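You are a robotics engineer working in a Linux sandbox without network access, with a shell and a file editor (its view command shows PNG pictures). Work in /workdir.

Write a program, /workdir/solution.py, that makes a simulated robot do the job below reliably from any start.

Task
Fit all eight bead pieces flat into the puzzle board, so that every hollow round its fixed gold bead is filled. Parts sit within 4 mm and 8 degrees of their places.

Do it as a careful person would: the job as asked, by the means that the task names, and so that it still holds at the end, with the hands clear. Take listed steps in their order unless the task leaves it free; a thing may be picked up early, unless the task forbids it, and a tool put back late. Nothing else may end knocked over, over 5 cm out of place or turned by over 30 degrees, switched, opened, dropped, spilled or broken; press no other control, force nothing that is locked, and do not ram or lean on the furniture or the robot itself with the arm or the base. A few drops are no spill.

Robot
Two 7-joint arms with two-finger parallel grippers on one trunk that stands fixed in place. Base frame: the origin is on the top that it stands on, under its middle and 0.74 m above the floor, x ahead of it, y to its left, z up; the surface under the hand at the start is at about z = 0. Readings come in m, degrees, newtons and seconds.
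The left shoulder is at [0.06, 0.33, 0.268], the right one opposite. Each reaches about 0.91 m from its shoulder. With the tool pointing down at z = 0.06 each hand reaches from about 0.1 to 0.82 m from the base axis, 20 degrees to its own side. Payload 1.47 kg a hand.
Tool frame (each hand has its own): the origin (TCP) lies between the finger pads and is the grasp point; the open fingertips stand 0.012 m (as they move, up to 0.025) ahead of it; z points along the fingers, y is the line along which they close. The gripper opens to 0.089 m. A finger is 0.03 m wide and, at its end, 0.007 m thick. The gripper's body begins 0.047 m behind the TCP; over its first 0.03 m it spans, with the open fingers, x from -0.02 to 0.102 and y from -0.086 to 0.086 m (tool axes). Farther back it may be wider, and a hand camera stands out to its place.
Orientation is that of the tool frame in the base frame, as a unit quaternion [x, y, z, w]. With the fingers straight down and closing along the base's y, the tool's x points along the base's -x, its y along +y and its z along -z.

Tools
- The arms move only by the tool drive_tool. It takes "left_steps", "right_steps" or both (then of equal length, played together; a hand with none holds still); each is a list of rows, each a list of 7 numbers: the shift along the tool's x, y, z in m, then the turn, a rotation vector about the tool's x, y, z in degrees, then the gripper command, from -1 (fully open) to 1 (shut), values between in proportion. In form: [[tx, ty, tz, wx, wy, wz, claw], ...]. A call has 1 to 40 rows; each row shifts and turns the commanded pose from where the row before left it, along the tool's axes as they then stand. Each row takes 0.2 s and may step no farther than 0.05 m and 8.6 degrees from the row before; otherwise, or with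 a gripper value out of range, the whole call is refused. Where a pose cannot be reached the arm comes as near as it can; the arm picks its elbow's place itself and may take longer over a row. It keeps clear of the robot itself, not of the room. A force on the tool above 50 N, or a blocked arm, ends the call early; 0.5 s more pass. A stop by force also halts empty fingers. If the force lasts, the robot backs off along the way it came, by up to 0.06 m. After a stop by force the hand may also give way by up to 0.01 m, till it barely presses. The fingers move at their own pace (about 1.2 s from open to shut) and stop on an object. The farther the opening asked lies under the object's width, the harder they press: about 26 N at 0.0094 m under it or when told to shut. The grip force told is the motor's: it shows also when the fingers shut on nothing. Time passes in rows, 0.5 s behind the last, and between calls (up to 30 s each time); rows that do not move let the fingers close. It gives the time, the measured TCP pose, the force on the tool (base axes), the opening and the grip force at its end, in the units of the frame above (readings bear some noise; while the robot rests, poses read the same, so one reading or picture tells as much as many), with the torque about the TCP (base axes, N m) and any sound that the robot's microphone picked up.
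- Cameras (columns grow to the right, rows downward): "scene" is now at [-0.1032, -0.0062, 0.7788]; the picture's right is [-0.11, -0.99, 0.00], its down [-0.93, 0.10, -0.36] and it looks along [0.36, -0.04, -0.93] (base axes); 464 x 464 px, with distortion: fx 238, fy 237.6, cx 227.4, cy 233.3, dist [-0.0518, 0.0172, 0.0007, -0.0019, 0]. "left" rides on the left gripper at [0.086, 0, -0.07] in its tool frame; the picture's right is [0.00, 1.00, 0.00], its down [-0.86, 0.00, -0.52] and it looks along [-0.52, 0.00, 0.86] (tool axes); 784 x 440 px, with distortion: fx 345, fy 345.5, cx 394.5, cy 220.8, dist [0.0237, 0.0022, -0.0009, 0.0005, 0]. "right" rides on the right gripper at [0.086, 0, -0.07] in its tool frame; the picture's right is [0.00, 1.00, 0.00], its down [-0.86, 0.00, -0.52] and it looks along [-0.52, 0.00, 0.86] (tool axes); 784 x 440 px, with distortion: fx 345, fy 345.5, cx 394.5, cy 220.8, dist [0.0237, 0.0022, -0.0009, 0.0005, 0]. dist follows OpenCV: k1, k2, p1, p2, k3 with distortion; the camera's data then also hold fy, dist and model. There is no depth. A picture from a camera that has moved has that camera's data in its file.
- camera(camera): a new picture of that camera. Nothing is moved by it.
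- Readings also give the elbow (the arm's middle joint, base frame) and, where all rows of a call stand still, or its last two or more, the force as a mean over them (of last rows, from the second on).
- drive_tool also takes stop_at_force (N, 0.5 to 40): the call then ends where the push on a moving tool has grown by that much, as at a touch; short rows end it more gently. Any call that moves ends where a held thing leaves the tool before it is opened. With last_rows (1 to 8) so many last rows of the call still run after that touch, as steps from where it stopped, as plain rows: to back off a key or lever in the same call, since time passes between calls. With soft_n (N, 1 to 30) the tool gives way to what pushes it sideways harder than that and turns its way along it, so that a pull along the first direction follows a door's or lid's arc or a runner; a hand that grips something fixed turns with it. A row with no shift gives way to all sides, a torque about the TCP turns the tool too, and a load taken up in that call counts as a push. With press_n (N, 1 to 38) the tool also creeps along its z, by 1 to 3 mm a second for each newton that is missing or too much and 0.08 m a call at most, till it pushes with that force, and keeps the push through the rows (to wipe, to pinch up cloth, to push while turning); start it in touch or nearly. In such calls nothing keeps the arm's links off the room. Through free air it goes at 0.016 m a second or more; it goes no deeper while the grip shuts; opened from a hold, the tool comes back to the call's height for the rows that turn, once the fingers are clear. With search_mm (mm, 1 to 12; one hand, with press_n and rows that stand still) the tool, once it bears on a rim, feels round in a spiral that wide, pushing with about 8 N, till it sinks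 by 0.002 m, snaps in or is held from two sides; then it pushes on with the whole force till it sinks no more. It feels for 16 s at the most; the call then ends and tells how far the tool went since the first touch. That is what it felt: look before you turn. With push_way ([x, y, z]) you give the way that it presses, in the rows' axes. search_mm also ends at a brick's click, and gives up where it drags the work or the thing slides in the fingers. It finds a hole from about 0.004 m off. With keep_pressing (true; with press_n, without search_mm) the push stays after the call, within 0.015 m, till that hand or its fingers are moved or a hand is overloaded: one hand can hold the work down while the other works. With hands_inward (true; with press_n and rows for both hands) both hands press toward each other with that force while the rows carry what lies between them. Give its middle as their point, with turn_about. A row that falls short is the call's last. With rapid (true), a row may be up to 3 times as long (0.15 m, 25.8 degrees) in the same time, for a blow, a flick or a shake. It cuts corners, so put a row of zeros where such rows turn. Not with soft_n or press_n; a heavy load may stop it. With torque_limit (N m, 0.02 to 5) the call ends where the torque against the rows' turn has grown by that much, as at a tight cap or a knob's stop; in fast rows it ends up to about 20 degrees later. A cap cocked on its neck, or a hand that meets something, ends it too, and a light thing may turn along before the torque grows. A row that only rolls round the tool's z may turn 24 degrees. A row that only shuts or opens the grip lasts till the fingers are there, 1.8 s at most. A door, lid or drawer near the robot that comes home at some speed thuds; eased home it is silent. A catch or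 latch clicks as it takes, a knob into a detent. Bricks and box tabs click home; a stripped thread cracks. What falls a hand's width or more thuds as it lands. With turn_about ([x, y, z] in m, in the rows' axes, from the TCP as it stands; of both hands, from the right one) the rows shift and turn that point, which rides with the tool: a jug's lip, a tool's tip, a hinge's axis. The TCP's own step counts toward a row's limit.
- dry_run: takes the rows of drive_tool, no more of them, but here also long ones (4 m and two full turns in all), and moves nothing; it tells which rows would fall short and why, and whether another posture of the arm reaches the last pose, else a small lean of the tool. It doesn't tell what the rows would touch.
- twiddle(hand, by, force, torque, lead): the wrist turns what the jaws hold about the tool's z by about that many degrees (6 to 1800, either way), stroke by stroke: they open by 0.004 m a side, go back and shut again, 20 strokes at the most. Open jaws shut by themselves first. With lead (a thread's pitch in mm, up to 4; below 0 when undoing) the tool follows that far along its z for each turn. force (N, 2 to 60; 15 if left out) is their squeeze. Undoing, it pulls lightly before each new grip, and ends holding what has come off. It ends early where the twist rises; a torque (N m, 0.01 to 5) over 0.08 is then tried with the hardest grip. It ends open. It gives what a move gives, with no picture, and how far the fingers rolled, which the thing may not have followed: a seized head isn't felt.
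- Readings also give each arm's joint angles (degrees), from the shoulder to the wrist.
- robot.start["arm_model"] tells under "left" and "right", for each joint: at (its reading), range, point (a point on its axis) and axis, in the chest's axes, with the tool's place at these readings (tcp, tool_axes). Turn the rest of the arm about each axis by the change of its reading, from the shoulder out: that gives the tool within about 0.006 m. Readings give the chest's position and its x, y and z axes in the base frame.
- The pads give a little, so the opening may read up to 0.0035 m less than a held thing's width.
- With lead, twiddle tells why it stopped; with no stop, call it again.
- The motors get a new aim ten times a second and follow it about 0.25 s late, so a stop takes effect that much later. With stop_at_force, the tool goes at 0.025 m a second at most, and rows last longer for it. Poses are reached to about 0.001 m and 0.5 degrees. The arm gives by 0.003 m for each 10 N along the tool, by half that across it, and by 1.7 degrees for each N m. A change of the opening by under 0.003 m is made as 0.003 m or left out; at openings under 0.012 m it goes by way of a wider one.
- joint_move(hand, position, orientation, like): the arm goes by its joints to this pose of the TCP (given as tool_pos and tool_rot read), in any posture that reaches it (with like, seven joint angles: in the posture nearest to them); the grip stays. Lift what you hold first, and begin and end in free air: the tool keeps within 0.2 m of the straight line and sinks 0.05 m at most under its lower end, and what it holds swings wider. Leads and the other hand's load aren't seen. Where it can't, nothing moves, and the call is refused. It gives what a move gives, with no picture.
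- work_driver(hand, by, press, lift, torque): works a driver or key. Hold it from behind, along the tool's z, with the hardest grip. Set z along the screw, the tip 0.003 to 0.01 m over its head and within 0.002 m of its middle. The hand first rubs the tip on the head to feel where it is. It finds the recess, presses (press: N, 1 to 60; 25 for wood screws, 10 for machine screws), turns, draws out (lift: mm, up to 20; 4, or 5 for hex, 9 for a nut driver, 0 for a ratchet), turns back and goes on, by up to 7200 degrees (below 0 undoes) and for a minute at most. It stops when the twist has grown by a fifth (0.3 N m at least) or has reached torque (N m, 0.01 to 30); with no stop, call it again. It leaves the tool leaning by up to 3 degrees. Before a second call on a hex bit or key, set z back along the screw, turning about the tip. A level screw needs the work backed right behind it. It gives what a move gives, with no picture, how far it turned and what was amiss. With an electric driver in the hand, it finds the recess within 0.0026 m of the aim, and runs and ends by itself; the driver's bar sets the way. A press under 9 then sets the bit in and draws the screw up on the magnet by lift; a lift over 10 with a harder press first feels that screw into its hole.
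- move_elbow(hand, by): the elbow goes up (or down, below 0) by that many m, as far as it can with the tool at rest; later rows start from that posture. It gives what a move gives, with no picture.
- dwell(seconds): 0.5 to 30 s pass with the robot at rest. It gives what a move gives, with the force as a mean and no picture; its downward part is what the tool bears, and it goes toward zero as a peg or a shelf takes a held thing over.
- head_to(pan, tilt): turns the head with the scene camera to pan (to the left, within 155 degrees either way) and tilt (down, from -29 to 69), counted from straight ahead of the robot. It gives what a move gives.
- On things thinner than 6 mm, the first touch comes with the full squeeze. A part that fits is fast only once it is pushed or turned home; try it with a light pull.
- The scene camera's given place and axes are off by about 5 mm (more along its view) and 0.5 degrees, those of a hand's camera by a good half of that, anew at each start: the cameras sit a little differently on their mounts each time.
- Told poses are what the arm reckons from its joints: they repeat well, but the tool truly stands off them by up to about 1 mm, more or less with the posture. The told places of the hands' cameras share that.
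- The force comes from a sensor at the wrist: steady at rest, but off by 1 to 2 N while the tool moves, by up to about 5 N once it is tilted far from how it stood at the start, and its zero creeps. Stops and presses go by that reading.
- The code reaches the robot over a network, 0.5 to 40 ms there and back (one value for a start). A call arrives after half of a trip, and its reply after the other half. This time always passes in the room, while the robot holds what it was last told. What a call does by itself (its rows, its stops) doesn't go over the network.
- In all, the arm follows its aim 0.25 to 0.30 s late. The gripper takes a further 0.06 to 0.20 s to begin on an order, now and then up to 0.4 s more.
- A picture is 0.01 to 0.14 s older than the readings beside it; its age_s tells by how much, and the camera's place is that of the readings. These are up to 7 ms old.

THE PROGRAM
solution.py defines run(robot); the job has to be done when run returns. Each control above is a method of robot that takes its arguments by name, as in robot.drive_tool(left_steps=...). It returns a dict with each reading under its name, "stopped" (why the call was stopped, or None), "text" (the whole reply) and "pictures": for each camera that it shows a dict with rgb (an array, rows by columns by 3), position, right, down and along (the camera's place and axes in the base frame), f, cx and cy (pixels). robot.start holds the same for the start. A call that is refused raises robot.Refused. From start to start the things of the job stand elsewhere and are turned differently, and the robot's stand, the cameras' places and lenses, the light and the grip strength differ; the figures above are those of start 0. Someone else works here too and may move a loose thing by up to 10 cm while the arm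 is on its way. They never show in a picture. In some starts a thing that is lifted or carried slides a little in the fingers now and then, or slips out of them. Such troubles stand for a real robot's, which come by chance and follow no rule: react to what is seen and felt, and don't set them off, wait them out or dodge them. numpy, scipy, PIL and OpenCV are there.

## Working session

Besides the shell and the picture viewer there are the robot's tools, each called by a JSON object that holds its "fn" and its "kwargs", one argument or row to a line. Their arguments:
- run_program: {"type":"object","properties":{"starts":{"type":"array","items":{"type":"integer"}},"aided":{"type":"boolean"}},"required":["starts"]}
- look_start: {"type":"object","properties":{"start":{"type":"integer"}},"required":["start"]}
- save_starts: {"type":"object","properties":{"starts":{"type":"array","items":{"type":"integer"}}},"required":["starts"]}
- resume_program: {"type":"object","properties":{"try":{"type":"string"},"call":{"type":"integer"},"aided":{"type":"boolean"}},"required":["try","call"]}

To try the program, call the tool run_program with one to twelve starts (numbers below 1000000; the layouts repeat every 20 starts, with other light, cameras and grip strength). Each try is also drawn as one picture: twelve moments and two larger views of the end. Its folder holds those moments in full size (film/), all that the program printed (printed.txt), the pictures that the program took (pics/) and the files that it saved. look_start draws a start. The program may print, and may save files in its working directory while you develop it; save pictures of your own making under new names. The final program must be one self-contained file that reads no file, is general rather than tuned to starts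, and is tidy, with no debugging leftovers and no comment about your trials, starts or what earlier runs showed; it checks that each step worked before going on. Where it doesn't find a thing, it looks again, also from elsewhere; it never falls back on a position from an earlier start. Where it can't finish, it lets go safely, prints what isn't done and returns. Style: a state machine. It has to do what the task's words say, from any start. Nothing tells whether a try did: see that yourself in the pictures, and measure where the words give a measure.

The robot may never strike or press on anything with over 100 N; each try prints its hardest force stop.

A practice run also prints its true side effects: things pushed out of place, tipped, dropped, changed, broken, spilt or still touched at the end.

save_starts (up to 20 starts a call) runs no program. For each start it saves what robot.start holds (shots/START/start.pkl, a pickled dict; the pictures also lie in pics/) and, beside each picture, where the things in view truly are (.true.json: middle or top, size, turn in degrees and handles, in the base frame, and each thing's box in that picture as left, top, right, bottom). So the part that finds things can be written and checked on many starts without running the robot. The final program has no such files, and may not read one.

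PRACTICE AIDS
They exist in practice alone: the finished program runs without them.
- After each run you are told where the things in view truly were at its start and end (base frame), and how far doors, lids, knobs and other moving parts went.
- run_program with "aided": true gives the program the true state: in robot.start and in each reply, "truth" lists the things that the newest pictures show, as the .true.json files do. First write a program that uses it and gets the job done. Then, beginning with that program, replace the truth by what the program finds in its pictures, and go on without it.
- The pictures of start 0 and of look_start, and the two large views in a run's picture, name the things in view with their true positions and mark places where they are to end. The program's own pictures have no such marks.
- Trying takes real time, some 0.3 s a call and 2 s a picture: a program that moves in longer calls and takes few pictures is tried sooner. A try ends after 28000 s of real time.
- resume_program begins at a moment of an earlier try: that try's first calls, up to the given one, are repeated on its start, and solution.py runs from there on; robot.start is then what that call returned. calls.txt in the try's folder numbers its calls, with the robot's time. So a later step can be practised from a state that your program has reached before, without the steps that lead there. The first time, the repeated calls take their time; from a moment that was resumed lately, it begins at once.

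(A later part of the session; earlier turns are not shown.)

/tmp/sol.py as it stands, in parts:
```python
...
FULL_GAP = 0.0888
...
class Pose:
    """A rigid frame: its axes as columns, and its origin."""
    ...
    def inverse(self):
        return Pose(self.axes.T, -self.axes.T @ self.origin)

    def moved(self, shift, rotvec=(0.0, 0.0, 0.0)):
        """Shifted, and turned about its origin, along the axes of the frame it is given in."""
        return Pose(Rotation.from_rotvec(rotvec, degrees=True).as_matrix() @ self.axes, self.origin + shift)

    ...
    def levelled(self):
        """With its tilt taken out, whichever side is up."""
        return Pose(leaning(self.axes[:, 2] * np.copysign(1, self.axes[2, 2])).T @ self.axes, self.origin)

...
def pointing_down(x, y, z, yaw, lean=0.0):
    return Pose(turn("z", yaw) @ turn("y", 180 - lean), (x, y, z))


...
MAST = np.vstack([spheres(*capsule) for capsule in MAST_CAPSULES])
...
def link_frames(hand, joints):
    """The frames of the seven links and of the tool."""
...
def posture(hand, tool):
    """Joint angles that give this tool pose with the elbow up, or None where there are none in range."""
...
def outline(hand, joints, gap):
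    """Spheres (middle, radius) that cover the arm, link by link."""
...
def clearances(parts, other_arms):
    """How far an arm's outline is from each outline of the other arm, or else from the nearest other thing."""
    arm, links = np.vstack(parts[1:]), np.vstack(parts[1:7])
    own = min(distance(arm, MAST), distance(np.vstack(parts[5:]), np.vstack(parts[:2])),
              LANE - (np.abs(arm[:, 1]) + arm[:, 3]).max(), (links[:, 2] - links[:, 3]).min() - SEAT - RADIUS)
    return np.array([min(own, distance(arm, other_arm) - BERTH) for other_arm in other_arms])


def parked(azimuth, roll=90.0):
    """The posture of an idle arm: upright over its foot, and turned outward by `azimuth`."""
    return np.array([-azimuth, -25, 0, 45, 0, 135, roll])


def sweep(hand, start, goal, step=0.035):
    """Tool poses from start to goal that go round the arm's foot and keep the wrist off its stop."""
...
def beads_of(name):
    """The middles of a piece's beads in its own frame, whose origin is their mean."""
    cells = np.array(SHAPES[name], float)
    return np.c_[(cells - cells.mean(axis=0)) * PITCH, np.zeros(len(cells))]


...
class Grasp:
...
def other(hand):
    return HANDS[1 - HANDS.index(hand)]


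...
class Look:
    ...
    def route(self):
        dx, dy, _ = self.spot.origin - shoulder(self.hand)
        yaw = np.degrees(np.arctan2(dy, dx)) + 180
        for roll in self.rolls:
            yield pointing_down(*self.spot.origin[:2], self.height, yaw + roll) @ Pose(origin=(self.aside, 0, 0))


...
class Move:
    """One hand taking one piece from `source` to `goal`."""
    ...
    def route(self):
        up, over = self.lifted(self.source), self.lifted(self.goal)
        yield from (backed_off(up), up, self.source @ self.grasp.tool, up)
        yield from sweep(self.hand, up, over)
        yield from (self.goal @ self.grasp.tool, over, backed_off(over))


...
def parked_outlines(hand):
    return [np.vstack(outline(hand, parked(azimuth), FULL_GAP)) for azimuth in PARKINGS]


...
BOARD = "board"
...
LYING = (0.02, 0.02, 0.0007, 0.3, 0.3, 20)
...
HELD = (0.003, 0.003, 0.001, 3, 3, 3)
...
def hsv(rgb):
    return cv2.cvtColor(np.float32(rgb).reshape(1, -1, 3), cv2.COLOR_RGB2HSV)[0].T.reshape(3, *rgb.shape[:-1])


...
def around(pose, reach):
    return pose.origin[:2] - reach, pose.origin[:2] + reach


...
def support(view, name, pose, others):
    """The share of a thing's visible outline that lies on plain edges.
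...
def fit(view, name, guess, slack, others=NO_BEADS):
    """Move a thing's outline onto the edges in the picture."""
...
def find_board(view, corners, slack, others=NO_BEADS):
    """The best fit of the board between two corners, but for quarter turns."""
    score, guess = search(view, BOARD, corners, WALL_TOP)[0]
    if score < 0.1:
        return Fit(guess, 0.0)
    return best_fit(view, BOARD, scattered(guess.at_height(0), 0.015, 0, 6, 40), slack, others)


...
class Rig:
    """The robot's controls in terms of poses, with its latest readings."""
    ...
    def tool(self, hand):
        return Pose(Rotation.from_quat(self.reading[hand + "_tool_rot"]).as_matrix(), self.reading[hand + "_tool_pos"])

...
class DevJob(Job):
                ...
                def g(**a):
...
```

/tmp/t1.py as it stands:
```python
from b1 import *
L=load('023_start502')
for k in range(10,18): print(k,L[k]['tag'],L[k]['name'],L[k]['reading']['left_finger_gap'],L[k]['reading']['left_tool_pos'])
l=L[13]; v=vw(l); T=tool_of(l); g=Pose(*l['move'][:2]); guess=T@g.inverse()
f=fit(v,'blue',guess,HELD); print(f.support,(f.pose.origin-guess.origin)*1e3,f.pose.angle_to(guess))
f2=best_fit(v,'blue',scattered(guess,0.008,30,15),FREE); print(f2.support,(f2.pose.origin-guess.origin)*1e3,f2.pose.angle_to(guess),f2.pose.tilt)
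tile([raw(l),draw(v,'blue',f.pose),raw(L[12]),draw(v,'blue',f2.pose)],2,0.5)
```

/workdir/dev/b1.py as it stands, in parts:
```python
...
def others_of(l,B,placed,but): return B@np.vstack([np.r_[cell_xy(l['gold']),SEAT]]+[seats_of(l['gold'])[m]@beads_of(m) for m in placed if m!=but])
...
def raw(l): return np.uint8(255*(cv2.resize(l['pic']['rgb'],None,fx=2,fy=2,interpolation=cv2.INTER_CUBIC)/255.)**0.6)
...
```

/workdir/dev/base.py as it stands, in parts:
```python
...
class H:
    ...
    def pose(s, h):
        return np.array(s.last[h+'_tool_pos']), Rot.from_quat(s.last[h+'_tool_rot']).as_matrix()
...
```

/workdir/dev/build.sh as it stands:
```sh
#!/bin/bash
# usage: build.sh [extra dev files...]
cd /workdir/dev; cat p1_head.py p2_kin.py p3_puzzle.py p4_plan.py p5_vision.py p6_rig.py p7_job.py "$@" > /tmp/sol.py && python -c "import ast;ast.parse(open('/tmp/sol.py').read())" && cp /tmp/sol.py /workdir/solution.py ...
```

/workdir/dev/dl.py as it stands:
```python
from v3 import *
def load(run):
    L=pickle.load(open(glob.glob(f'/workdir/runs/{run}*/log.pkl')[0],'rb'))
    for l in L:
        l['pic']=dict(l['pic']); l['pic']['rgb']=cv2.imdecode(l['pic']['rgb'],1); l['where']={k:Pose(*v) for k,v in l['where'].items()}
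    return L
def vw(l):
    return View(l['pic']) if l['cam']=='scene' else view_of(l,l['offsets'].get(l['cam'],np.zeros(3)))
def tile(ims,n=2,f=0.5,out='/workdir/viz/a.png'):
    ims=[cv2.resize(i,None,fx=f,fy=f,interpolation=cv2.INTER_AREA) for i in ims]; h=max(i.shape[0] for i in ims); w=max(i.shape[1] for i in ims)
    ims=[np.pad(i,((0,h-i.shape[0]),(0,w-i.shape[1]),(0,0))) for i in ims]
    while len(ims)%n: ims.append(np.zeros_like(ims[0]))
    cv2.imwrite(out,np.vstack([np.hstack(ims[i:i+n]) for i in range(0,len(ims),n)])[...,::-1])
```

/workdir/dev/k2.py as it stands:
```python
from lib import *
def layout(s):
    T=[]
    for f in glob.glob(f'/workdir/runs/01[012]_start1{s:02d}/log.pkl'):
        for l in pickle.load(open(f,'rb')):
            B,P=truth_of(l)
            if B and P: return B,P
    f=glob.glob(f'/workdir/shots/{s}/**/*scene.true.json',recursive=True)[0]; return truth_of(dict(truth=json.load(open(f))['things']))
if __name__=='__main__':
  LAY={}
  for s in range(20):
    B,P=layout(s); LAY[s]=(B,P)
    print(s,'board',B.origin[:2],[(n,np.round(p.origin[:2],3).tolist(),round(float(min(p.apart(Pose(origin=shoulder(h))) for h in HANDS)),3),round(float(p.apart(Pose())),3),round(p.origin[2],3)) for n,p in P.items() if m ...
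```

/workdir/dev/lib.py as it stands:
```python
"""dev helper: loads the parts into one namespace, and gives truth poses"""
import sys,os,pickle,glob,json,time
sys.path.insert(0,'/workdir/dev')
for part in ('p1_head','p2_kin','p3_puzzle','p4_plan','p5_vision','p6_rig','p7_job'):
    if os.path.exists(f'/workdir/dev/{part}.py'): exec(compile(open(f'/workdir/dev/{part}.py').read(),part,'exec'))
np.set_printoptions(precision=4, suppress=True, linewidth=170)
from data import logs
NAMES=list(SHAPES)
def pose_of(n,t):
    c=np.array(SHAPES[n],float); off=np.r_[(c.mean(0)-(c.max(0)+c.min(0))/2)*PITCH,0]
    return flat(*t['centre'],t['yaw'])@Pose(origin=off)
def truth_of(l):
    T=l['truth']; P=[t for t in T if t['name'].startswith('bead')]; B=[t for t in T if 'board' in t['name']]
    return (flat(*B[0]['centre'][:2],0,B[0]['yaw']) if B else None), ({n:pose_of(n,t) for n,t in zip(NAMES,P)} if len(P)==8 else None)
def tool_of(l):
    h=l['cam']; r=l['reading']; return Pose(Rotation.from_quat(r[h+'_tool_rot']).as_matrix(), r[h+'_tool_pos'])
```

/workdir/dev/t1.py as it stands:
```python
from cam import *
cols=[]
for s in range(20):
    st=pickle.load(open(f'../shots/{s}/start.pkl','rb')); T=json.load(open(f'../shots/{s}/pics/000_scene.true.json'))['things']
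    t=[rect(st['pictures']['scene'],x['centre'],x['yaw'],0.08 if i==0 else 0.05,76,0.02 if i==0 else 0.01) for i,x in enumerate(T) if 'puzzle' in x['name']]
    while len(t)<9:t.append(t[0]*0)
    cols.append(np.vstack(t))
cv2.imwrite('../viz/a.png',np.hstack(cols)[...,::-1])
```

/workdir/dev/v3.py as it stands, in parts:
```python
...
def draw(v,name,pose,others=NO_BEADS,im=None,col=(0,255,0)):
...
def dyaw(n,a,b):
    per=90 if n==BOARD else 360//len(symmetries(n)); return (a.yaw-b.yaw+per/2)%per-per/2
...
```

View /workdir/viz/a.png

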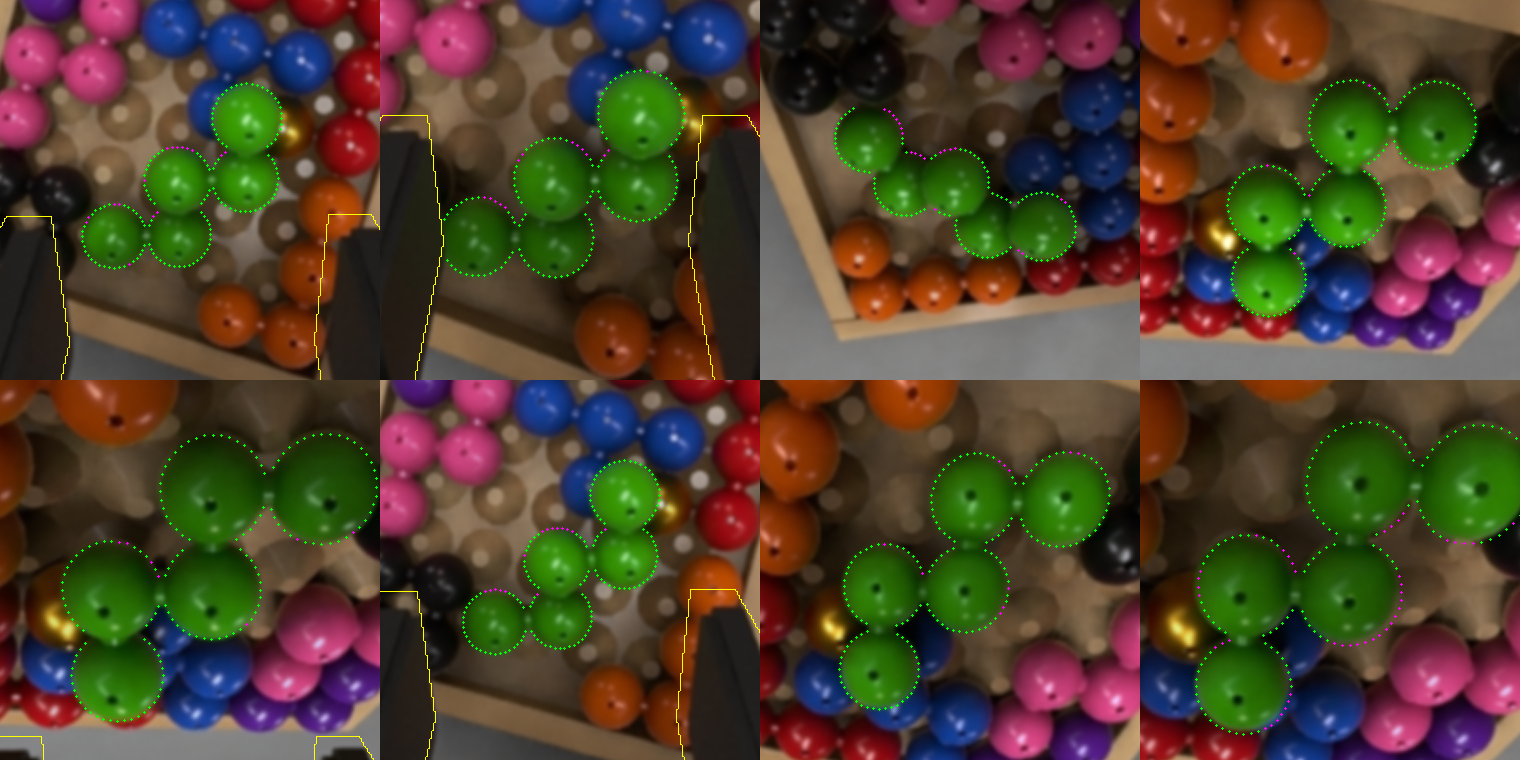

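```bash
cd /workdir/dev; cp /tmp/t1.py t1.py; python t1.py
```

```text
10 CHECK black 0.0465 [0.2455, -0.1074, 0.0854]
11 APPROACH blue 0.0792 [0.1812, -0.2854, 0.1304]
12 PICK blue 0.0792 [0.1774, -0.2819, 0.0775]
13 CARRY blue 0.0608 [0.1764, -0.2831, 0.0771]
14 INSPECT board 0.0885 [0.1867, -0.1439, 0.1296]
15 APPROACH blue 0.0795 [0.3098, -0.2343, 0.1299]
16 PICK blue 0.0795 [0.3111, -0.2334, 0.0764]
17 CARRY blue 0.0608 [0.3114, -0.2336, 0.0762]
1.0 [-0.6215  1.3131  0.3585] 0.48042660788979935
1.0 [-0.2545  1.8768  1.0088] 0.30819484862632207 0.41542444049753857
```

View /workdir/viz/a.png

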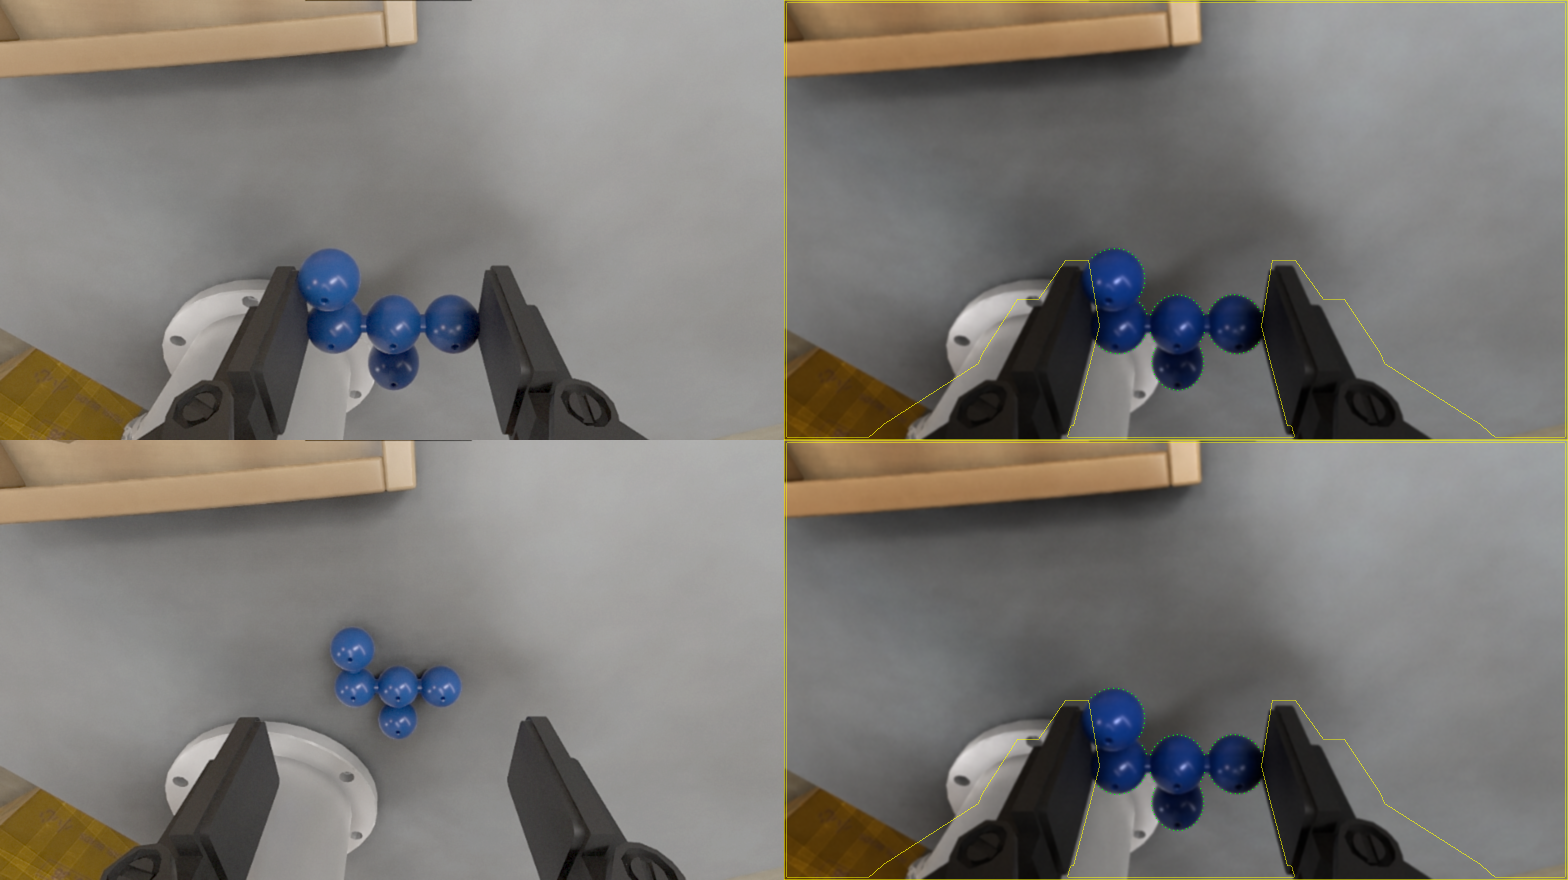

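```bash
cd /workdir/dev; cat > t1.py <<'E'
from b1 import *
from k2 import layout
L=load('023_start502')
l=L[13]; v=vw(l); T=tool_of(l); g=Pose(*l['move'][:2]); guess=T@g.inverse()
f=fit(v,'blue',guess,HELD); piece=f.pose.levelled(); G=Grasp(piece.inverse()@T,0.0608,0.5)
m=Move('left','blue',G,piece,Pose(*l['move'][2:]),0,0.0792)
for t in m.route():
    j=posture('left',t); print(t.origin,round(t.yaw),None if j is None else clearances(outline('left',j,0.0792),parked_outlines('right'))[2].round(4))
L=load('023_start518'); B,P=layout(18)
for k,l in enumerate(L):
    if BOARD in l['where'] and l['gold']: print(k,l['tag'],l['name'],l['cam'],((l['where'][BOARD].origin-B.origin)*1e3).round(1)[:2],round(dyaw(BOARD,l['where'][BOARD],B),1),end=' | ')
E
python t1.py
```

```text
[ 0.1762 -0.2832  0.13  ] -122 0.0086
[ 0.1764 -0.2831  0.0771] -122 0.0112
[ 0.1764 -0.2831  0.0771] -122 0.0112
[ 0.1764 -0.2831  0.0771] -122 0.0112
[ 0.176  -0.2778  0.0771] -129 0.0132
[ 0.1755 -0.2724  0.0771] -136 0.0153
[ 0.175  -0.2671  0.0771] -144 0.0177
[ 0.1746 -0.2617  0.0771] -151 0.0202
[ 0.1741 -0.2564  0.0771] -158 0.0229
[ 0.1736 -0.2511  0.0771] -166 0.0258
[ 0.1731 -0.2457  0.0771] -173 0.0276
[ 0.1726 -0.2404  0.0771] 180 0.0294
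[ 0.172  -0.235   0.0771] 172 0.0254
[ 0.1715 -0.2297  0.0771] 165 0.0188
[ 0.171  -0.2244  0.0771] 158 0.0138
[ 0.1704 -0.2191  0.0771] 151 0.0111
[ 0.1699 -0.2137  0.0771] 143 0.0111
[ 0.1693 -0.2084  0.0771] 136 0.0139
[ 0.1687 -0.2031  0.0771] 129 0.0196
[ 0.1681 -0.1978  0.0771] 121 0.0276
[ 0.1675 -0.1924  0.0771] 114 0.0376
[ 0.1669 -0.1871  0.0771] 107 0.049
[ 0.1663 -0.1818  0.0771] 99 0.0476
[ 0.1657 -0.1765  0.0771] 92 0.039
[ 0.165  -0.1712  0.0771] 85 0.032
[ 0.1644 -0.1658  0.0771] 77 0.0271
[ 0.1637 -0.1605  0.0771] 70 0.0251
[ 0.1631 -0.1552  0.0771] 63 0.0262
[ 0.1631 -0.1552  0.0371] 63 0.0261
[ 0.1631 -0.1552  0.0771] 63 0.0262
[ 0.1633 -0.1551  0.13  ] 63 0.0259
5 APPROACH black left [1. 0.] 0.5 | 6 PICK black left [1. 0.] 0.5 | 7 CARRY black left [1. 0.] 0.5 | 8 CARRY black left [1. 0.] 0.5 | 9 INSERT black left [ 0.4 -0.8] 0.4 | 10 CHECK black left [ 0.7 -0.9] 0.5 | 11 APPROACH blue left [ 0.6 -0.8] 0.5 | 12 PICK blue left [ 0.6 -0.8] 0.5 | 13 CARRY blue left [ 0.6 -0.8] 0.5 | 14 CARRY blue left [ 0.6 -0.8] 0.5 | 15 INSERT blue left [0.8 0.1] 0.6 | 16 CHECK blue left [ 0.5 -0.2] 0.5 | 17 APPROACH purple left [ 0.9 -0.4] 0.6 | 18 PICK purple left [ 0.9 -0.4] 0.6 | 19 CARRY purple left [ 0.9 -0.4] 0.6 | 20 CARRY purple left [ 0.9 -0.4] 0.6 | 21 INSERT purple left [ 0.3 -1.2] 0.6 | 22 CHECK purple left [ 0.4 -1.3] 0.7 | 23 APPROACH pink left [ 0.5 -1.3] 0.5 | 24 APPROACH pink left [ 0.5 -1.3] 0.5 | 25 PICK pink left [ 0.5 -1.3] 0.5 | 26 CARRY pink left [ 0.5 -1.3] 0.5 | 27 CARRY pink left [ 0.5 -1.3] 0.5 | 28 INSERT pink left [1.3 0.1] 0.7 | 29 CHECK pink left [0.8 0.4] 0.6 | 30 CALIBRATE red right [1.2 0.1] 0.6 | 31 CALIBRATE red right [1.2 0.1] 0.6 | 32 CALIBRATE red right [1.2 0.1] 0.6 | 33 APPROACH red right [1.2 0.1] 0.6 | 34 PICK red right [1.2 0.1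] 0.6 | 35 CARRY red right [1.2 0.1] 0.6 | 36 CARRY red right [1.2 0.1] 0.6 | 37 INSERT red right [0.5 0.1] 0.3 | 38 CHECK red right [-0.   0.1] 0.2 | 39 APPROACH orange right [0.4 0.3] 0.1 | 40 PICK orange right [0.4 0.3] 0.1 | 41 CARRY orange right [0.4 0.3] 0.1 | 42 CARRY orange right [0.4 0.3] 0.1 | 43 CARRY orange right [-7.8  2.1] 0.1 | 44 CARRY orange right [ 0.5 -0.4] 0.3 | 45 INSERT orange right [ 0.8 -0.5] 0.3 | 46 CHECK orange right [ 0.6 -0.4] 0.2 | 47 APPROACH green right [ 0.6 -0.4] 0.3 | 48 PICK green right [ 0.6 -0.4] 0.3 | 49 CARRY green right [ 0.6 -0.4] 0.3 | 50 CARRY green right [ 0.6 -0.4] 0.3 | 51 INSERT green right [-0.1 -0.2] 0.3 | 52 CHECK green right [ 0.  -0.2] 0.3 | 53 APPROACH white right [-0.5 -1.5] 0.3 | 54 PICK white right [-0.5 -1.5] 0.3 | 55 CARRY white right [-0.5 -1.5] 0.3 | 56 CARRY white right [-0.5 -1.5] 0.3 | 57 CARRY white right [0.4 0.1] 0.3 | 58 INSERT white right [ 0.3 -0.1] 0.2 | 59 CHECK white right [0.4 0.1] 0.2 | 60 INSPECT board right [0.5 0.2] 0.3 | 
```

```bash
cd /workdir/dev; cat > t1.py <<'E'
from b1 import *
L=load('023_start518')
l=L[42]; v=vw(l); B=l['where'][BOARD]; T=tool_of(l); held=T@Pose(*l['move'][:2]).inverse()
o=np.vstack([others_of(l,B,l['seated'],None),held@beads_of('orange')])
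f=fit(v,BOARD,B,LYING,o); print(f.support,(f.pose.origin-B.origin)*1e3,support(v,BOARD,B,o))
e=find_board(v,around(B,0.13),LYING,o); print(e.support,(e.pose.origin-B.origin)*1e3)
tile([raw(l),draw(v,BOARD,B,o),draw(v,BOARD,f.pose,o),draw(v,BOARD,e.pose,o)],2,0.5)
E
python t1.py
cat > probe.py <<'E'

def run(robot):
    rig=Rig(robot); rig.opening['left']=0
    goal=pointing_down(0.1631,-0.1552,0.0771,63)
    rows=rig.rows('left',sweep('left',rig.tool('left'),goal),0)
    print(len(rows)); print(robot.dry_run(left_steps=rows)['text'])
    r=robot.drive_tool(left_steps=rows); print(r['stopped']); print(r['text'])
E
./build.sh probe.py
```

```text
0.47692307692307695 [ 0.1628 -0.7933 -0.0187] 0.47692307692307695
0.7239925487339556 [-8.1368  1.7719 -7.5211]
1595 /workdir/solution.py
```

View /workdir/viz/a.png

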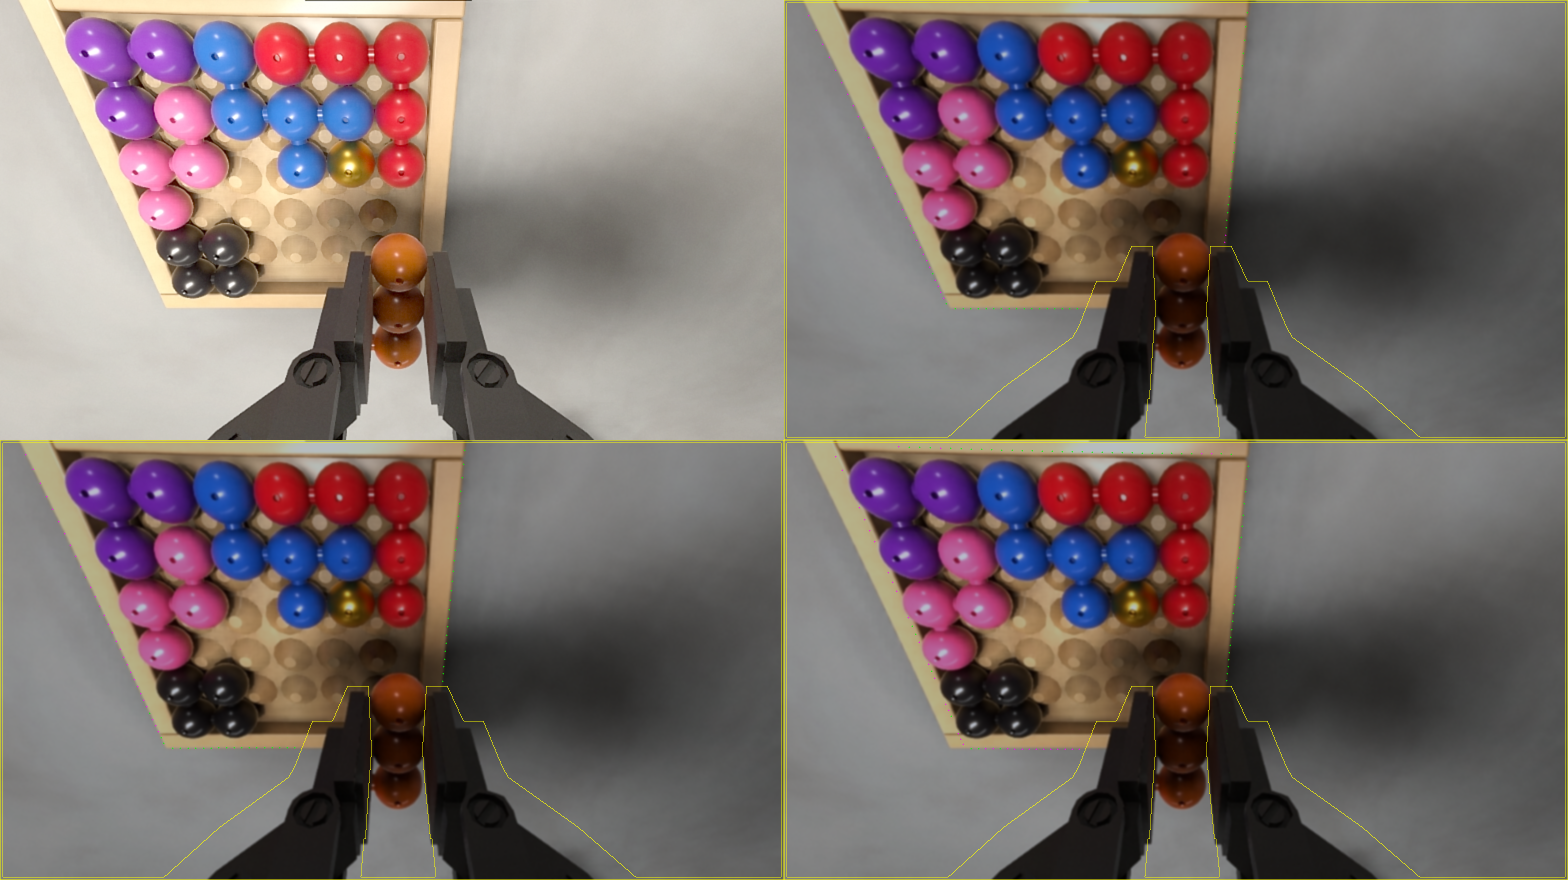

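{"fn": "resume_program", "kwargs": {
  "try": "023_start502",
  "call": 49
}}

```text
start 502: the program ran to its end; ended at 73 s after 2 calls; force stops 0; side effects: puzzle blue is still touched; picture: runs/024_start502/film.png
truly, at the start (base frame, m): puzzle board middle [0.192, -0.127, 0.015], turned 63.0 degrees; bead puzzle piece middle [0.234, 0.166, 0.01], turned -167.0 degrees; bead puzzle piece middle [0.525, 0.159, 0.01], turned 157.0 degrees; bead puzzle piece middle [0.173, -0.293, 0.01], turned -122.0 degrees; bead puzzle piece middle [0.352, 0.307, 0.01], turned 165.0 degrees; bead puzzle piece middle [0.341, 0.051, 0.01], turned 159.0 degrees; bead puzzle piece middle [0.429, -0.013, 0.01], turned 82.0 degrees; bead puzzle piece middle [0.573, -0.17, 0.01], turned -158.0 degrees; bead puzzle piece middle [0.393, 0.183, 0.01], turned -78.0 degrees
truly, at the end (base frame, m): puzzle board middle [0.192, -0.127, 0.015], turned 63.0 degrees; bead puzzle piece middle [0.234, 0.166, 0.01], turned -167.0 degrees; bead puzzle piece middle [0.525, 0.159, 0.01], turned 157.0 degrees; bead puzzle piece middle [0.171, -0.289, 0.06], turned -124.0 degrees; bead puzzle piece middle [0.341, 0.051, 0.01], turned 159.0 degrees; bead puzzle piece middle [0.429, -0.013, 0.01], turned 82.0 degrees; bead puzzle piece middle [0.573, -0.17, 0.01], turned -158.0 degrees; bead puzzle piece middle [0.247, -0.109, 0.02], turned -26.0 degrees
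24
left hand would fall short: row 1, 2, 3, 4, 5, 6, 7, 8, 9, 10, 11, 12, 13, 14, 15, 16, 17, 18, 19, 20, 21, 22, 23, 24 (row 1: the arm would meet the robot's body; short by 0.004 m and 5.0 degrees; another posture of the arm reaches the last pose)
None
time_s: 73.3
left_tool_pos: [0.1768, -0.2809, 0.0774]
left_tool_rot: [0.882, 0.472, 0.002, 0.0]
left_wrist_force: [0.3, 0.2, 0.4]
left_torque: [-0.04, 0.03, 0.0]
left_finger_gap: 0.0608
left_gripper_force: 27.2
left_joint angles: [78.7, 38.7, 0.7, 87.5, -0.9, 53.9, 136.1]
left_elbow: [0.1031, 0.1099, 0.464]
left hand out of reach, approached as far as the arm can: row 1 (row 1: the arm would meet the robot's body; short by 0.004 m and 5.0 degrees)
right_tool_pos: [0.1821, -0.2596, 0.7121]
right_tool_rot: [0.25, 0.944, 0.153, 0.153]
right_wrist_force: [-0.3, 0.3, 0.2]
right_torque: [-0.04, -0.02, -0.01]
right_finger_gap: 0.0888
right_gripper_force: 0.2
right_joint angles: [29.2, -25.1, 0.1, 45.2, 0.4, 134.9, -120.7]
right_elbow: [-0.0071, -0.368, 0.556]
left joints allow a turn about the tool's z of: [0.0, -20.0]
chest position: [-0.0001, -0.0001, 0.268]
chest axes: [[1.0, 0.0, 0.0], [0.0, 1.0, 0.0], [0.0, 0.0, 1.0]]
head pan, tilt: [-5.8, 61.8]
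```

```bash
cd /workdir/dev; ./build.sh dbg.py; cat > t1.py <<'E'
from b1 import *
L=load('023_start518')
l=L[42]; v=vw(l); print(l['pic']['rgb'][60,30:75:3], hsv(v.rgb[60,30:75:3]).T)
def near(hand,tool,gap,az):
    j=posture(hand,tool); A=outline(hand,j,gap); Bq=outline(other(hand),parked(az),FULL_GAP); out=[]
    for a in range(1,8):
        for b in range(8):
            if len(A[a]) and len(Bq[b]):
                D=cdist(A[a][:,:3],Bq[b][:,:3])-A[a][:,3:]-Bq[b][:,3]; i,k=np.unravel_index(D.argmin(),D.shape); out.append((round(D.min(),4),a,b,(link_frames(hand,j)[a].inverse()@A[a][i,:3]).round(3),(link_frames(other(hand),parked(az))[b].inverse()@Bq[b][k,:3]).round(3)))
        if len(A[a]):
            D=cdist(A[a][:,:3],MAST[:,:3])-A[a][:,3:]-MAST[:,3]; out.append((round(D.min(),4),a,'mast',0,0))
    for o in sorted(out,key=lambda o:o[0])[:4]: print('   ',o)
for yaw in (-122,-124,-129): print(yaw); near('left',pointing_down(0.1764,-0.2831+(-122-yaw)*0.00075,0.0771,yaw),0.0608,-30)
L=load('023_start513')
for k in range(50,56):
    l=L[k]; g=Pose(*l['move'][:2]); src=L[k+1]['where']['white']; t=src@g; print(k,t.origin,t.yaw,t.tilt)
    for z in (0.05,0.0): near('left',t.moved((0,0,z)),l['reading']['left_finger_gap'],-30); print()
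E
python t1.py; grep DRY /workdir/runs/023_start513/printed.txt
```

```text
1653 /workdir/solution.py
[[187 181 170]
 [186 179 170]
 [184 177 167]
 [180 175 164]
 [180 173 164]
 [182 174 164]
 [189 173 142]
 [255 239 174]
 [255 238 173]
 [255 238 172]
 [255 235 169]
 [254 233 168]
 [255 233 167]
 [255 230 165]
 [255 213 203]] [[ 14.9087   0.0027   1.1166]
 [312.9664   0.0035   1.1104]
 [329.4483   0.0053   1.1041]
 [337.6703   0.0011   1.0844]
 [319.4666   0.0076   1.0776]
 [  4.6013   0.0177   1.0893]
 [ 41.5177   0.1613   1.2257]
 [ 51.5609   0.2445   1.5199]
 [ 51.7099   0.2567   1.524 ]
 [ 51.0849   0.2604   1.5219]
 [ 49.2811   0.2701   1.5209]
 [ 48.2188   0.2719   1.5213]
 [ 47.8489   0.2784   1.5245]
 [ 44.1344   0.28     1.524 ]
 [346.3036   0.1654   1.362 ]]
-122
    (np.float64(0.024), 7, 0, array([-0.   ,  0.   , -0.183]), array([ 0.   , -0.007,  0.   ]))
    (np.float64(0.0274), 4, 0, array([ 0.  , -0.03,  0.  ]), array([0.  , 0.07, 0.  ]))
    (np.float64(0.0287), 5, 0, array([-0.076,  0.   ,  0.   ]), array([ 0.   , -0.007,  0.   ]))
    (np.float64(0.0297), 4, 1, array([ 0.  , -0.03,  0.  ]), array([0.   , 0.075, 0.   ]))
-124
    (np.float64(0.0246), 7, 0, array([ 0.   ,  0.   , -0.183]), array([ 0.   , -0.007,  0.   ]))
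    (np.float64(0.028), 4, 0, array([ 0.  , -0.03,  0.  ]), array([0.  , 0.07, 0.  ]))
    (np.float64(0.0293), 5, 0, array([-0.076, -0.   ,  0.   ]), array([ 0.   , -0.007,  0.   ]))
    (np.float64(0.0303), 4, 1, array([ 0.  , -0.03,  0.  ]), array([0.   , 0.075, 0.   ]))
-129
    (np.float64(0.0263), 7, 0, array([ 0.   ,  0.   , -0.183]), array([ 0.   , -0.007,  0.   ]))
    (np.float64(0.0296), 4, 0, array([ 0.  , -0.03,  0.  ]), array([0.  , 0.07, 0.  ]))
    (np.float64(0.0308), 5, 0, array([-0.076, -0.   ,  0.   ]), array([ 0.   , -0.007,  0.   ]))
    (np.float64(0.0317), 4, 1, array([ 0.  , -0.03,  0.  ]), array([0.   , 0.075, 0.   ]))
50 [ 0.1738 -0.2807  0.0295] -144.7490801839691 0.0
    (np.float64(0.0226), 7, 0, array([-0.   ,  0.   , -0.183]), array([ 0.   , -0.007,  0.   ]))
    (np.float64(0.0276), 4, 0, array([ 0.  , -0.03, -0.  ]), array([0.  , 0.07, 0.  ]))
    (np.float64(0.0285), 5, 0, array([-0.076,  0.   , -0.   ]), array([ 0.   , -0.007,  0.   ]))
    (np.float64(0.0298), 4, 1, array([ 0.  , -0.03, -0.  ]), array([0.   , 0.075, 0.   ]))

    (np.float64(0.0145), 4, 0, array([ 0.  , -0.03,  0.  ]), array([0.  , 0.07, 0.  ]))
    (np.float64(0.0157), 5, 0, array([-0.076,  0.   ,  0.   ]), array([ 0.   , -0.007,  0.   ]))
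    (np.float64(0.0168), 4, 1, array([ 0.  , -0.03,  0.  ]), array([0.   , 0.075, 0.   ]))
    (np.float64(0.0225), 7, 0, array([ 0.  ,  0.  , -0.24]), array([ 0.   , -0.007,  0.   ]))

51 [ 0.1667 -0.2792  0.0283] 170.22337311687755 6.000000000000147
    (np.float64(0.0191), 7, 0, array([-0.   ,  0.043,  0.008]), array([ 0.   ,  0.   , -0.218]))
    (np.float64(0.037), 4, 0, array([ 0.  , -0.03, -0.  ]), array([0.  , 0.07, 0.  ]))
    (np.float64(0.0396), 4, 1, array([ 0.  , -0.03, -0.  ]), array([0.   , 0.075, 0.   ]))
    (np.float64(0.0417), 5, 0, array([-0.076,  0.   ,  0.   ]), array([-0.   , -0.045,  0.   ]))

    (np.float64(0.0176), 7, 0, array([0.   , 0.043, 0.008]), array([ 0.   ,  0.   , -0.258]))
    (np.float64(0.0224), 4, 0, array([ 0.  , -0.03, -0.  ]), array([0.  , 0.07, 0.  ]))
    (np.float64(0.0251), 4, 1, array([ 0.  , -0.03, -0.  ]), array([0.   , 0.075, 0.   ]))
    (np.float64(0.0311), 5, 0, array([-0.076,  0.   , -0.   ]), array([-0.   , -0.045,  0.   ]))

52 [ 0.1666 -0.2789  0.0283] 170.27444591255536 6.000000000000026
    (np.float64(0.0191), 7, 0, array([-0.   ,  0.043,  0.008]), array([ 0.   ,  0.   , -0.218]))
    (np.float64(0.037), 4, 0, array([ 0.  , -0.03,  0.  ]), array([0.  , 0.07, 0.  ]))
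    (np.float64(0.0396), 4, 1, array([ 0.  , -0.03,  0.  ]), array([0.   , 0.075, 0.   ]))
    (np.float64(0.0417), 5, 0, array([-0.076,  0.   ,  0.   ]), array([ 0.   , -0.007,  0.   ]))

    (np.float64(0.0175), 7, 0, array([0.   , 0.043, 0.008]), array([ 0.   ,  0.   , -0.258]))
    (np.float64(0.0224), 4, 0, array([ 0.  , -0.03, -0.  ]), array([0.  , 0.07, 0.  ]))
    (np.float64(0.0251), 4, 1, array([ 0.  , -0.03, -0.  ]), array([0.   , 0.075, 0.   ]))
    (np.float64(0.0311), 5, 0, array([-0.076,  0.   ,  0.   ]), array([ 0.   , -0.007,  0.   ]))

53 [ 0.1665 -0.2786  0.0282] 170.2648818689824 5.999999999999782
    (np.float64(0.019), 7, 0, array([0.   , 0.043, 0.008]), array([ 0.   ,  0.   , -0.218]))
    (np.float64(0.037), 4, 0, array([-0.  , -0.03, -0.  ]), array([0.  , 0.07, 0.  ]))
    (np.float64(0.0396), 4, 1, array([-0.  , -0.03, -0.  ]), array([0.   , 0.075, 0.   ]))
    (np.float64(0.0418), 5, 0, array([-0.076,  0.   ,  0.   ]), array([ 0.   , -0.007,  0.   ]))

    (np.float64(0.0175), 7, 0, array([-0.   ,  0.043,  0.008]), array([ 0.   ,  0.   , -0.258]))
    (np.float64(0.0224), 4, 0, array([ 0.  , -0.03,  0.  ]), array([0.  , 0.07, 0.  ]))
    (np.float64(0.0251), 4, 1, array([ 0.  , -0.03,  0.  ]), array([0.   , 0.075, 0.   ]))
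    (np.float64(0.0311), 5, 0, array([-0.076,  0.   ,  0.   ]), array([ 0.   , -0.007,  0.   ]))

54 [ 0.1666 -0.2791  0.0283] 170.26066497909974 6.000000000000026
    (np.float64(0.019), 7, 0, array([0.   , 0.043, 0.008]), array([ 0.   ,  0.   , -0.218]))
    (np.float64(0.0369), 4, 0, array([ 0.  , -0.03,  0.  ]), array([0.  , 0.07, 0.  ]))
    (np.float64(0.0395), 4, 1, array([ 0.  , -0.03,  0.  ]), array([0.   , 0.075, 0.   ]))
    (np.float64(0.0417), 5, 0, array([-0.076,  0.   ,  0.   ]), array([ 0.   , -0.007,  0.   ]))

    (np.float64(0.0175), 7, 0, array([0.   , 0.043, 0.008]), array([ 0.   ,  0.   , -0.258]))
    (np.float64(0.0224), 4, 0, array([ 0.  , -0.03, -0.  ]), array([0.  , 0.07, 0.  ]))
    (np.float64(0.025), 4, 1, array([ 0.  , -0.03, -0.  ]), array([0.   , 0.075, 0.   ]))
    (np.float64(0.031), 5, 0, array([-0.076, -0.   , -0.   ]), array([ 0.   , -0.007,  0.   ]))

55 [ 0.1853 -0.2723  0.0295] -144.774396120949 0.0
    (np.float64(0.0366), 7, 0, array([-0.   ,  0.   , -0.183]), array([ 0.   , -0.007,  0.   ]))
    (np.float64(0.0389), 4, 0, array([ 0.  , -0.03, -0.  ]), array([0.  , 0.07, 0.  ]))
    (np.float64(0.041), 4, 1, array([ 0.  , -0.03, -0.  ]), array([0.   , 0.075, 0.   ]))
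    (np.float64(0.0413), 5, 0, array([-0.076,  0.   ,  0.   ]), array([ 0.   , -0.007,  0.   ]))

    (np.float64(0.0269), 4, 0, array([ 0.  , -0.03,  0.  ]), array([0.  , 0.07, 0.  ]))
    (np.float64(0.029), 4, 1, array([ 0.  , -0.03,  0.  ]), array([0.   , 0.075, 0.   ]))
    (np.float64(0.0297), 5, 0, array([-0.076,  0.   ,  0.   ]), array([ 0.   , -0.007,  0.   ]))
    (np.float64(0.0365), 7, 0, array([-0.  ,  0.  , -0.24]), array([ 0.   , -0.007,  0.   ]))

    DRY left hand would fall short: row 2, 3, 4 (row 2: the arm would meet the robot's body; short by 0.02 m and 0.0 degrees; another post
    DRY left hand would fall short: row 2, 3, 4 (row 2: the arm would meet the robot's body; short by 0.024 m and 0.0 degrees; another pos
    DRY left hand would fall short: row 2, 3, 4 (row 2: the arm would meet the robot's body; short by 0.022 m and 0.0 degrees; another pos
    DRY left hand would fall short: row 2, 3, 4 (row 2: the arm would meet the robot's body; short by 0.02 m and 0.0 degrees; another post
```

```bash
cd /workdir/dev; cat ed.py; cat k2.py | head -20; mkdir -p old/v17; cp p*_*.py old/v17/; cat > t2.py <<'E'
from b1 import *
import re
def unclip(v,l):
    c=l['pic']['rgb'][...,0]>252; r,g,b=np.moveaxis(v.rgb,2,0); v.rgb[...,0]=np.where(c,np.maximum(r,1.75*g-0.75*b),r); return c.mean()
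for f in sorted(sum((glob.glob(f'/workdir/runs/{p}_start*') for p in sys.argv[1:]),[])):
    run=os.path.basename(f); L=load(run); S=[]
    for k,l in enumerate(L[:-1]):
        if l['tag'] in('INSERT','CHECK') or l['tag']=='CARRY' and L[k-1]['tag']=='CARRY' and L[k+1]['tag']=='INSERT':
            v=vw(l); B=L[k+1]['where'][BOARD]; T=tool_of(l); held=T@Pose(*l['move'][:2]).inverse()
            o=others_of(l,B,l['seated']|({l['name']} if l['tag']=='CHECK' else set()),None)
            if l['tag']!='CHECK': o=np.vstack([o,held@beads_of(l['name'])])
            a=fit(v,BOARD,B,LYING,o); c=unclip(v,l); b=fit(v,BOARD,B,LYING,o); S.append((a.support,b.support,a.pose.origin[2]*1e3,b.pose.origin[2]*1e3,c,k))
    S=np.array(S); print(run,len(S),'min sup %.2f -> %.2f'%(S[:,0].min(),S[:,1].min()),'n<0.6 %d -> %d'%((S[:,0]<0.6).sum(),(S[:,1]<0.6).sum()),'z %.1f..%.1f'%(S[:,3].min(),S[:,3].max()),'clip %.3f'%S[:,4].max(),'worst #',int(S[S[:,1].argmin(),5]))
E
python t2.py 023 014 015
```

```text
def sub(f,a,b):
    s=open(f).read(); assert s.count(a)==1,(f,s.count(a),a); open(f,'w').write(s.replace(a,b))
def between(f,a,b,new):
    s=open(f).read(); assert s.count(a)==1,(f,s.count(a),a); i=s.index(a); j=s.index(b,i) if b else len(s); open(f,'w').write(s[:i]+new+s[j:])
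from lib import *
def layout(s):
    T=[]
    for f in glob.glob(f'/workdir/runs/01[012]_start1{s:02d}/log.pkl'):
        for l in pickle.load(open(f,'rb')):
            B,P=truth_of(l)
            if B and P: return B,P
    f=glob.glob(f'/workdir/shots/{s}/**/*scene.true.json',recursive=True)[0]; return truth_of(dict(truth=json.load(open(f))['things']))
if __name__=='__main__':
  LAY={}
  for s in range(20):
    B,P=layout(s); LAY[s]=(B,P)
    print(s,'board',B.origin[:2],[(n,np.round(p.origin[:2],3).tolist(),round(float(min(p.apart(Pose(origin=shoulder(h))) for h in HANDS)),3),round(float(p.apart(Pose())),3),round(p.origin[2],3)) for n,p in P.items() if min(p.apart(Pose(origin=shoulder(h))) for h in HANDS)<0.25 or p.apart(Pose())<0.17 or p.origin[2]>0.012] if P else None)
014_start200 24 min sup 0.50 -> 0.50 n<0.6 1 -> 1 z -0.4..0.0 clip 0.000 worst # 21
014_start202 26 min sup 0.69 -> 0.69 n<0.6 0 -> 0 z -0.2..0.4 clip 0.023 worst # 48
014_start210 24 min sup 0.69 -> 0.69 n<0.6 0 -> 0 z -0.2..0.3 clip 0.003 worst # 37
014_start212 24 min sup 0.75 -> 0.75 n<0.6 0 -> 0 z -0.2..0.3 clip 0.002 worst # 46
014_start213 24 min sup 0.67 -> 0.67 n<0.6 0 -> 0 z -0.3..0.5 clip 0.002 worst # 14
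014_start214 24 min sup 0.80 -> 0.80 n<0.6 0 -> 0 z -0.3..0.6 clip 0.002 worst # 9
015_start201 24 min sup 0.71 -> 0.71 n<0.6 0 -> 0 z -0.1..0.2 clip 0.001 worst # 37
015_start204 24 min sup 0.73 -> 0.73 n<0.6 0 -> 0 z -0.2..0.3 clip 0.022 worst # 37
015_start206 24 min sup 0.67 -> 0.67 n<0.6 0 -> 0 z -0.4..0.3 clip 0.010 worst # 33
015_start209 24 min sup 0.67 -> 0.67 n<0.6 0 -> 0 z -0.1..0.4 clip 0.003 worst # 16
015_start215 24 min sup 0.80 -> 0.80 n<0.6 0 -> 0 z -0.2..0.3 clip 0.001 worst # 14
015_start216 24 min sup 0.67 -> 0.67 n<0.6 0 -> 0 z -0.1..0.6 clip 0.001 worst # 45
015_start217 24 min sup 0.71 -> 0.71 n<0.6 0 -> 0 z -0.2..0.3 clip 0.006 worst # 36
015_start219 24 min sup 0.75 -> 0.75 n<0.6 0 -> 0 z -0.2..0.3 clip 0.002 worst # 36
023_start500 24 min sup 0.67 -> 0.67 n<0.6 0 -> 0 z -0.1..0.2 clip 0.001 worst # 22
023_start502 24 min sup 0.64 -> 0.64 n<0.6 0 -> 0 z -0.0..0.4 clip 0.000 worst # 18
023_start505 24 min sup 0.69 -> 0.69 n<0.6 0 -> 0 z -0.2..0.4 clip 0.008 worst # 40
023_start507 24 min sup 0.69 -> 0.69 n<0.6 0 -> 0 z -0.4..0.3 clip 0.003 worst # 42
023_start512 24 min sup 0.81 -> 0.81 n<0.6 0 -> 0 z -0.2..0.4 clip 0.002 worst # 18
023_start513 24 min sup 0.79 -> 0.79 n<0.6 0 -> 0 z -0.4..0.3 clip 0.000 worst # 14
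023_start514 24 min sup 0.73 -> 0.73 n<0.6 0 -> 0 z -0.2..0.6 clip 0.004 worst # 44
023_start518 24 min sup 0.77 -> 0.80 n<0.6 0 -> 0 z -0.2..0.3 clip 0.061 worst # 21
```

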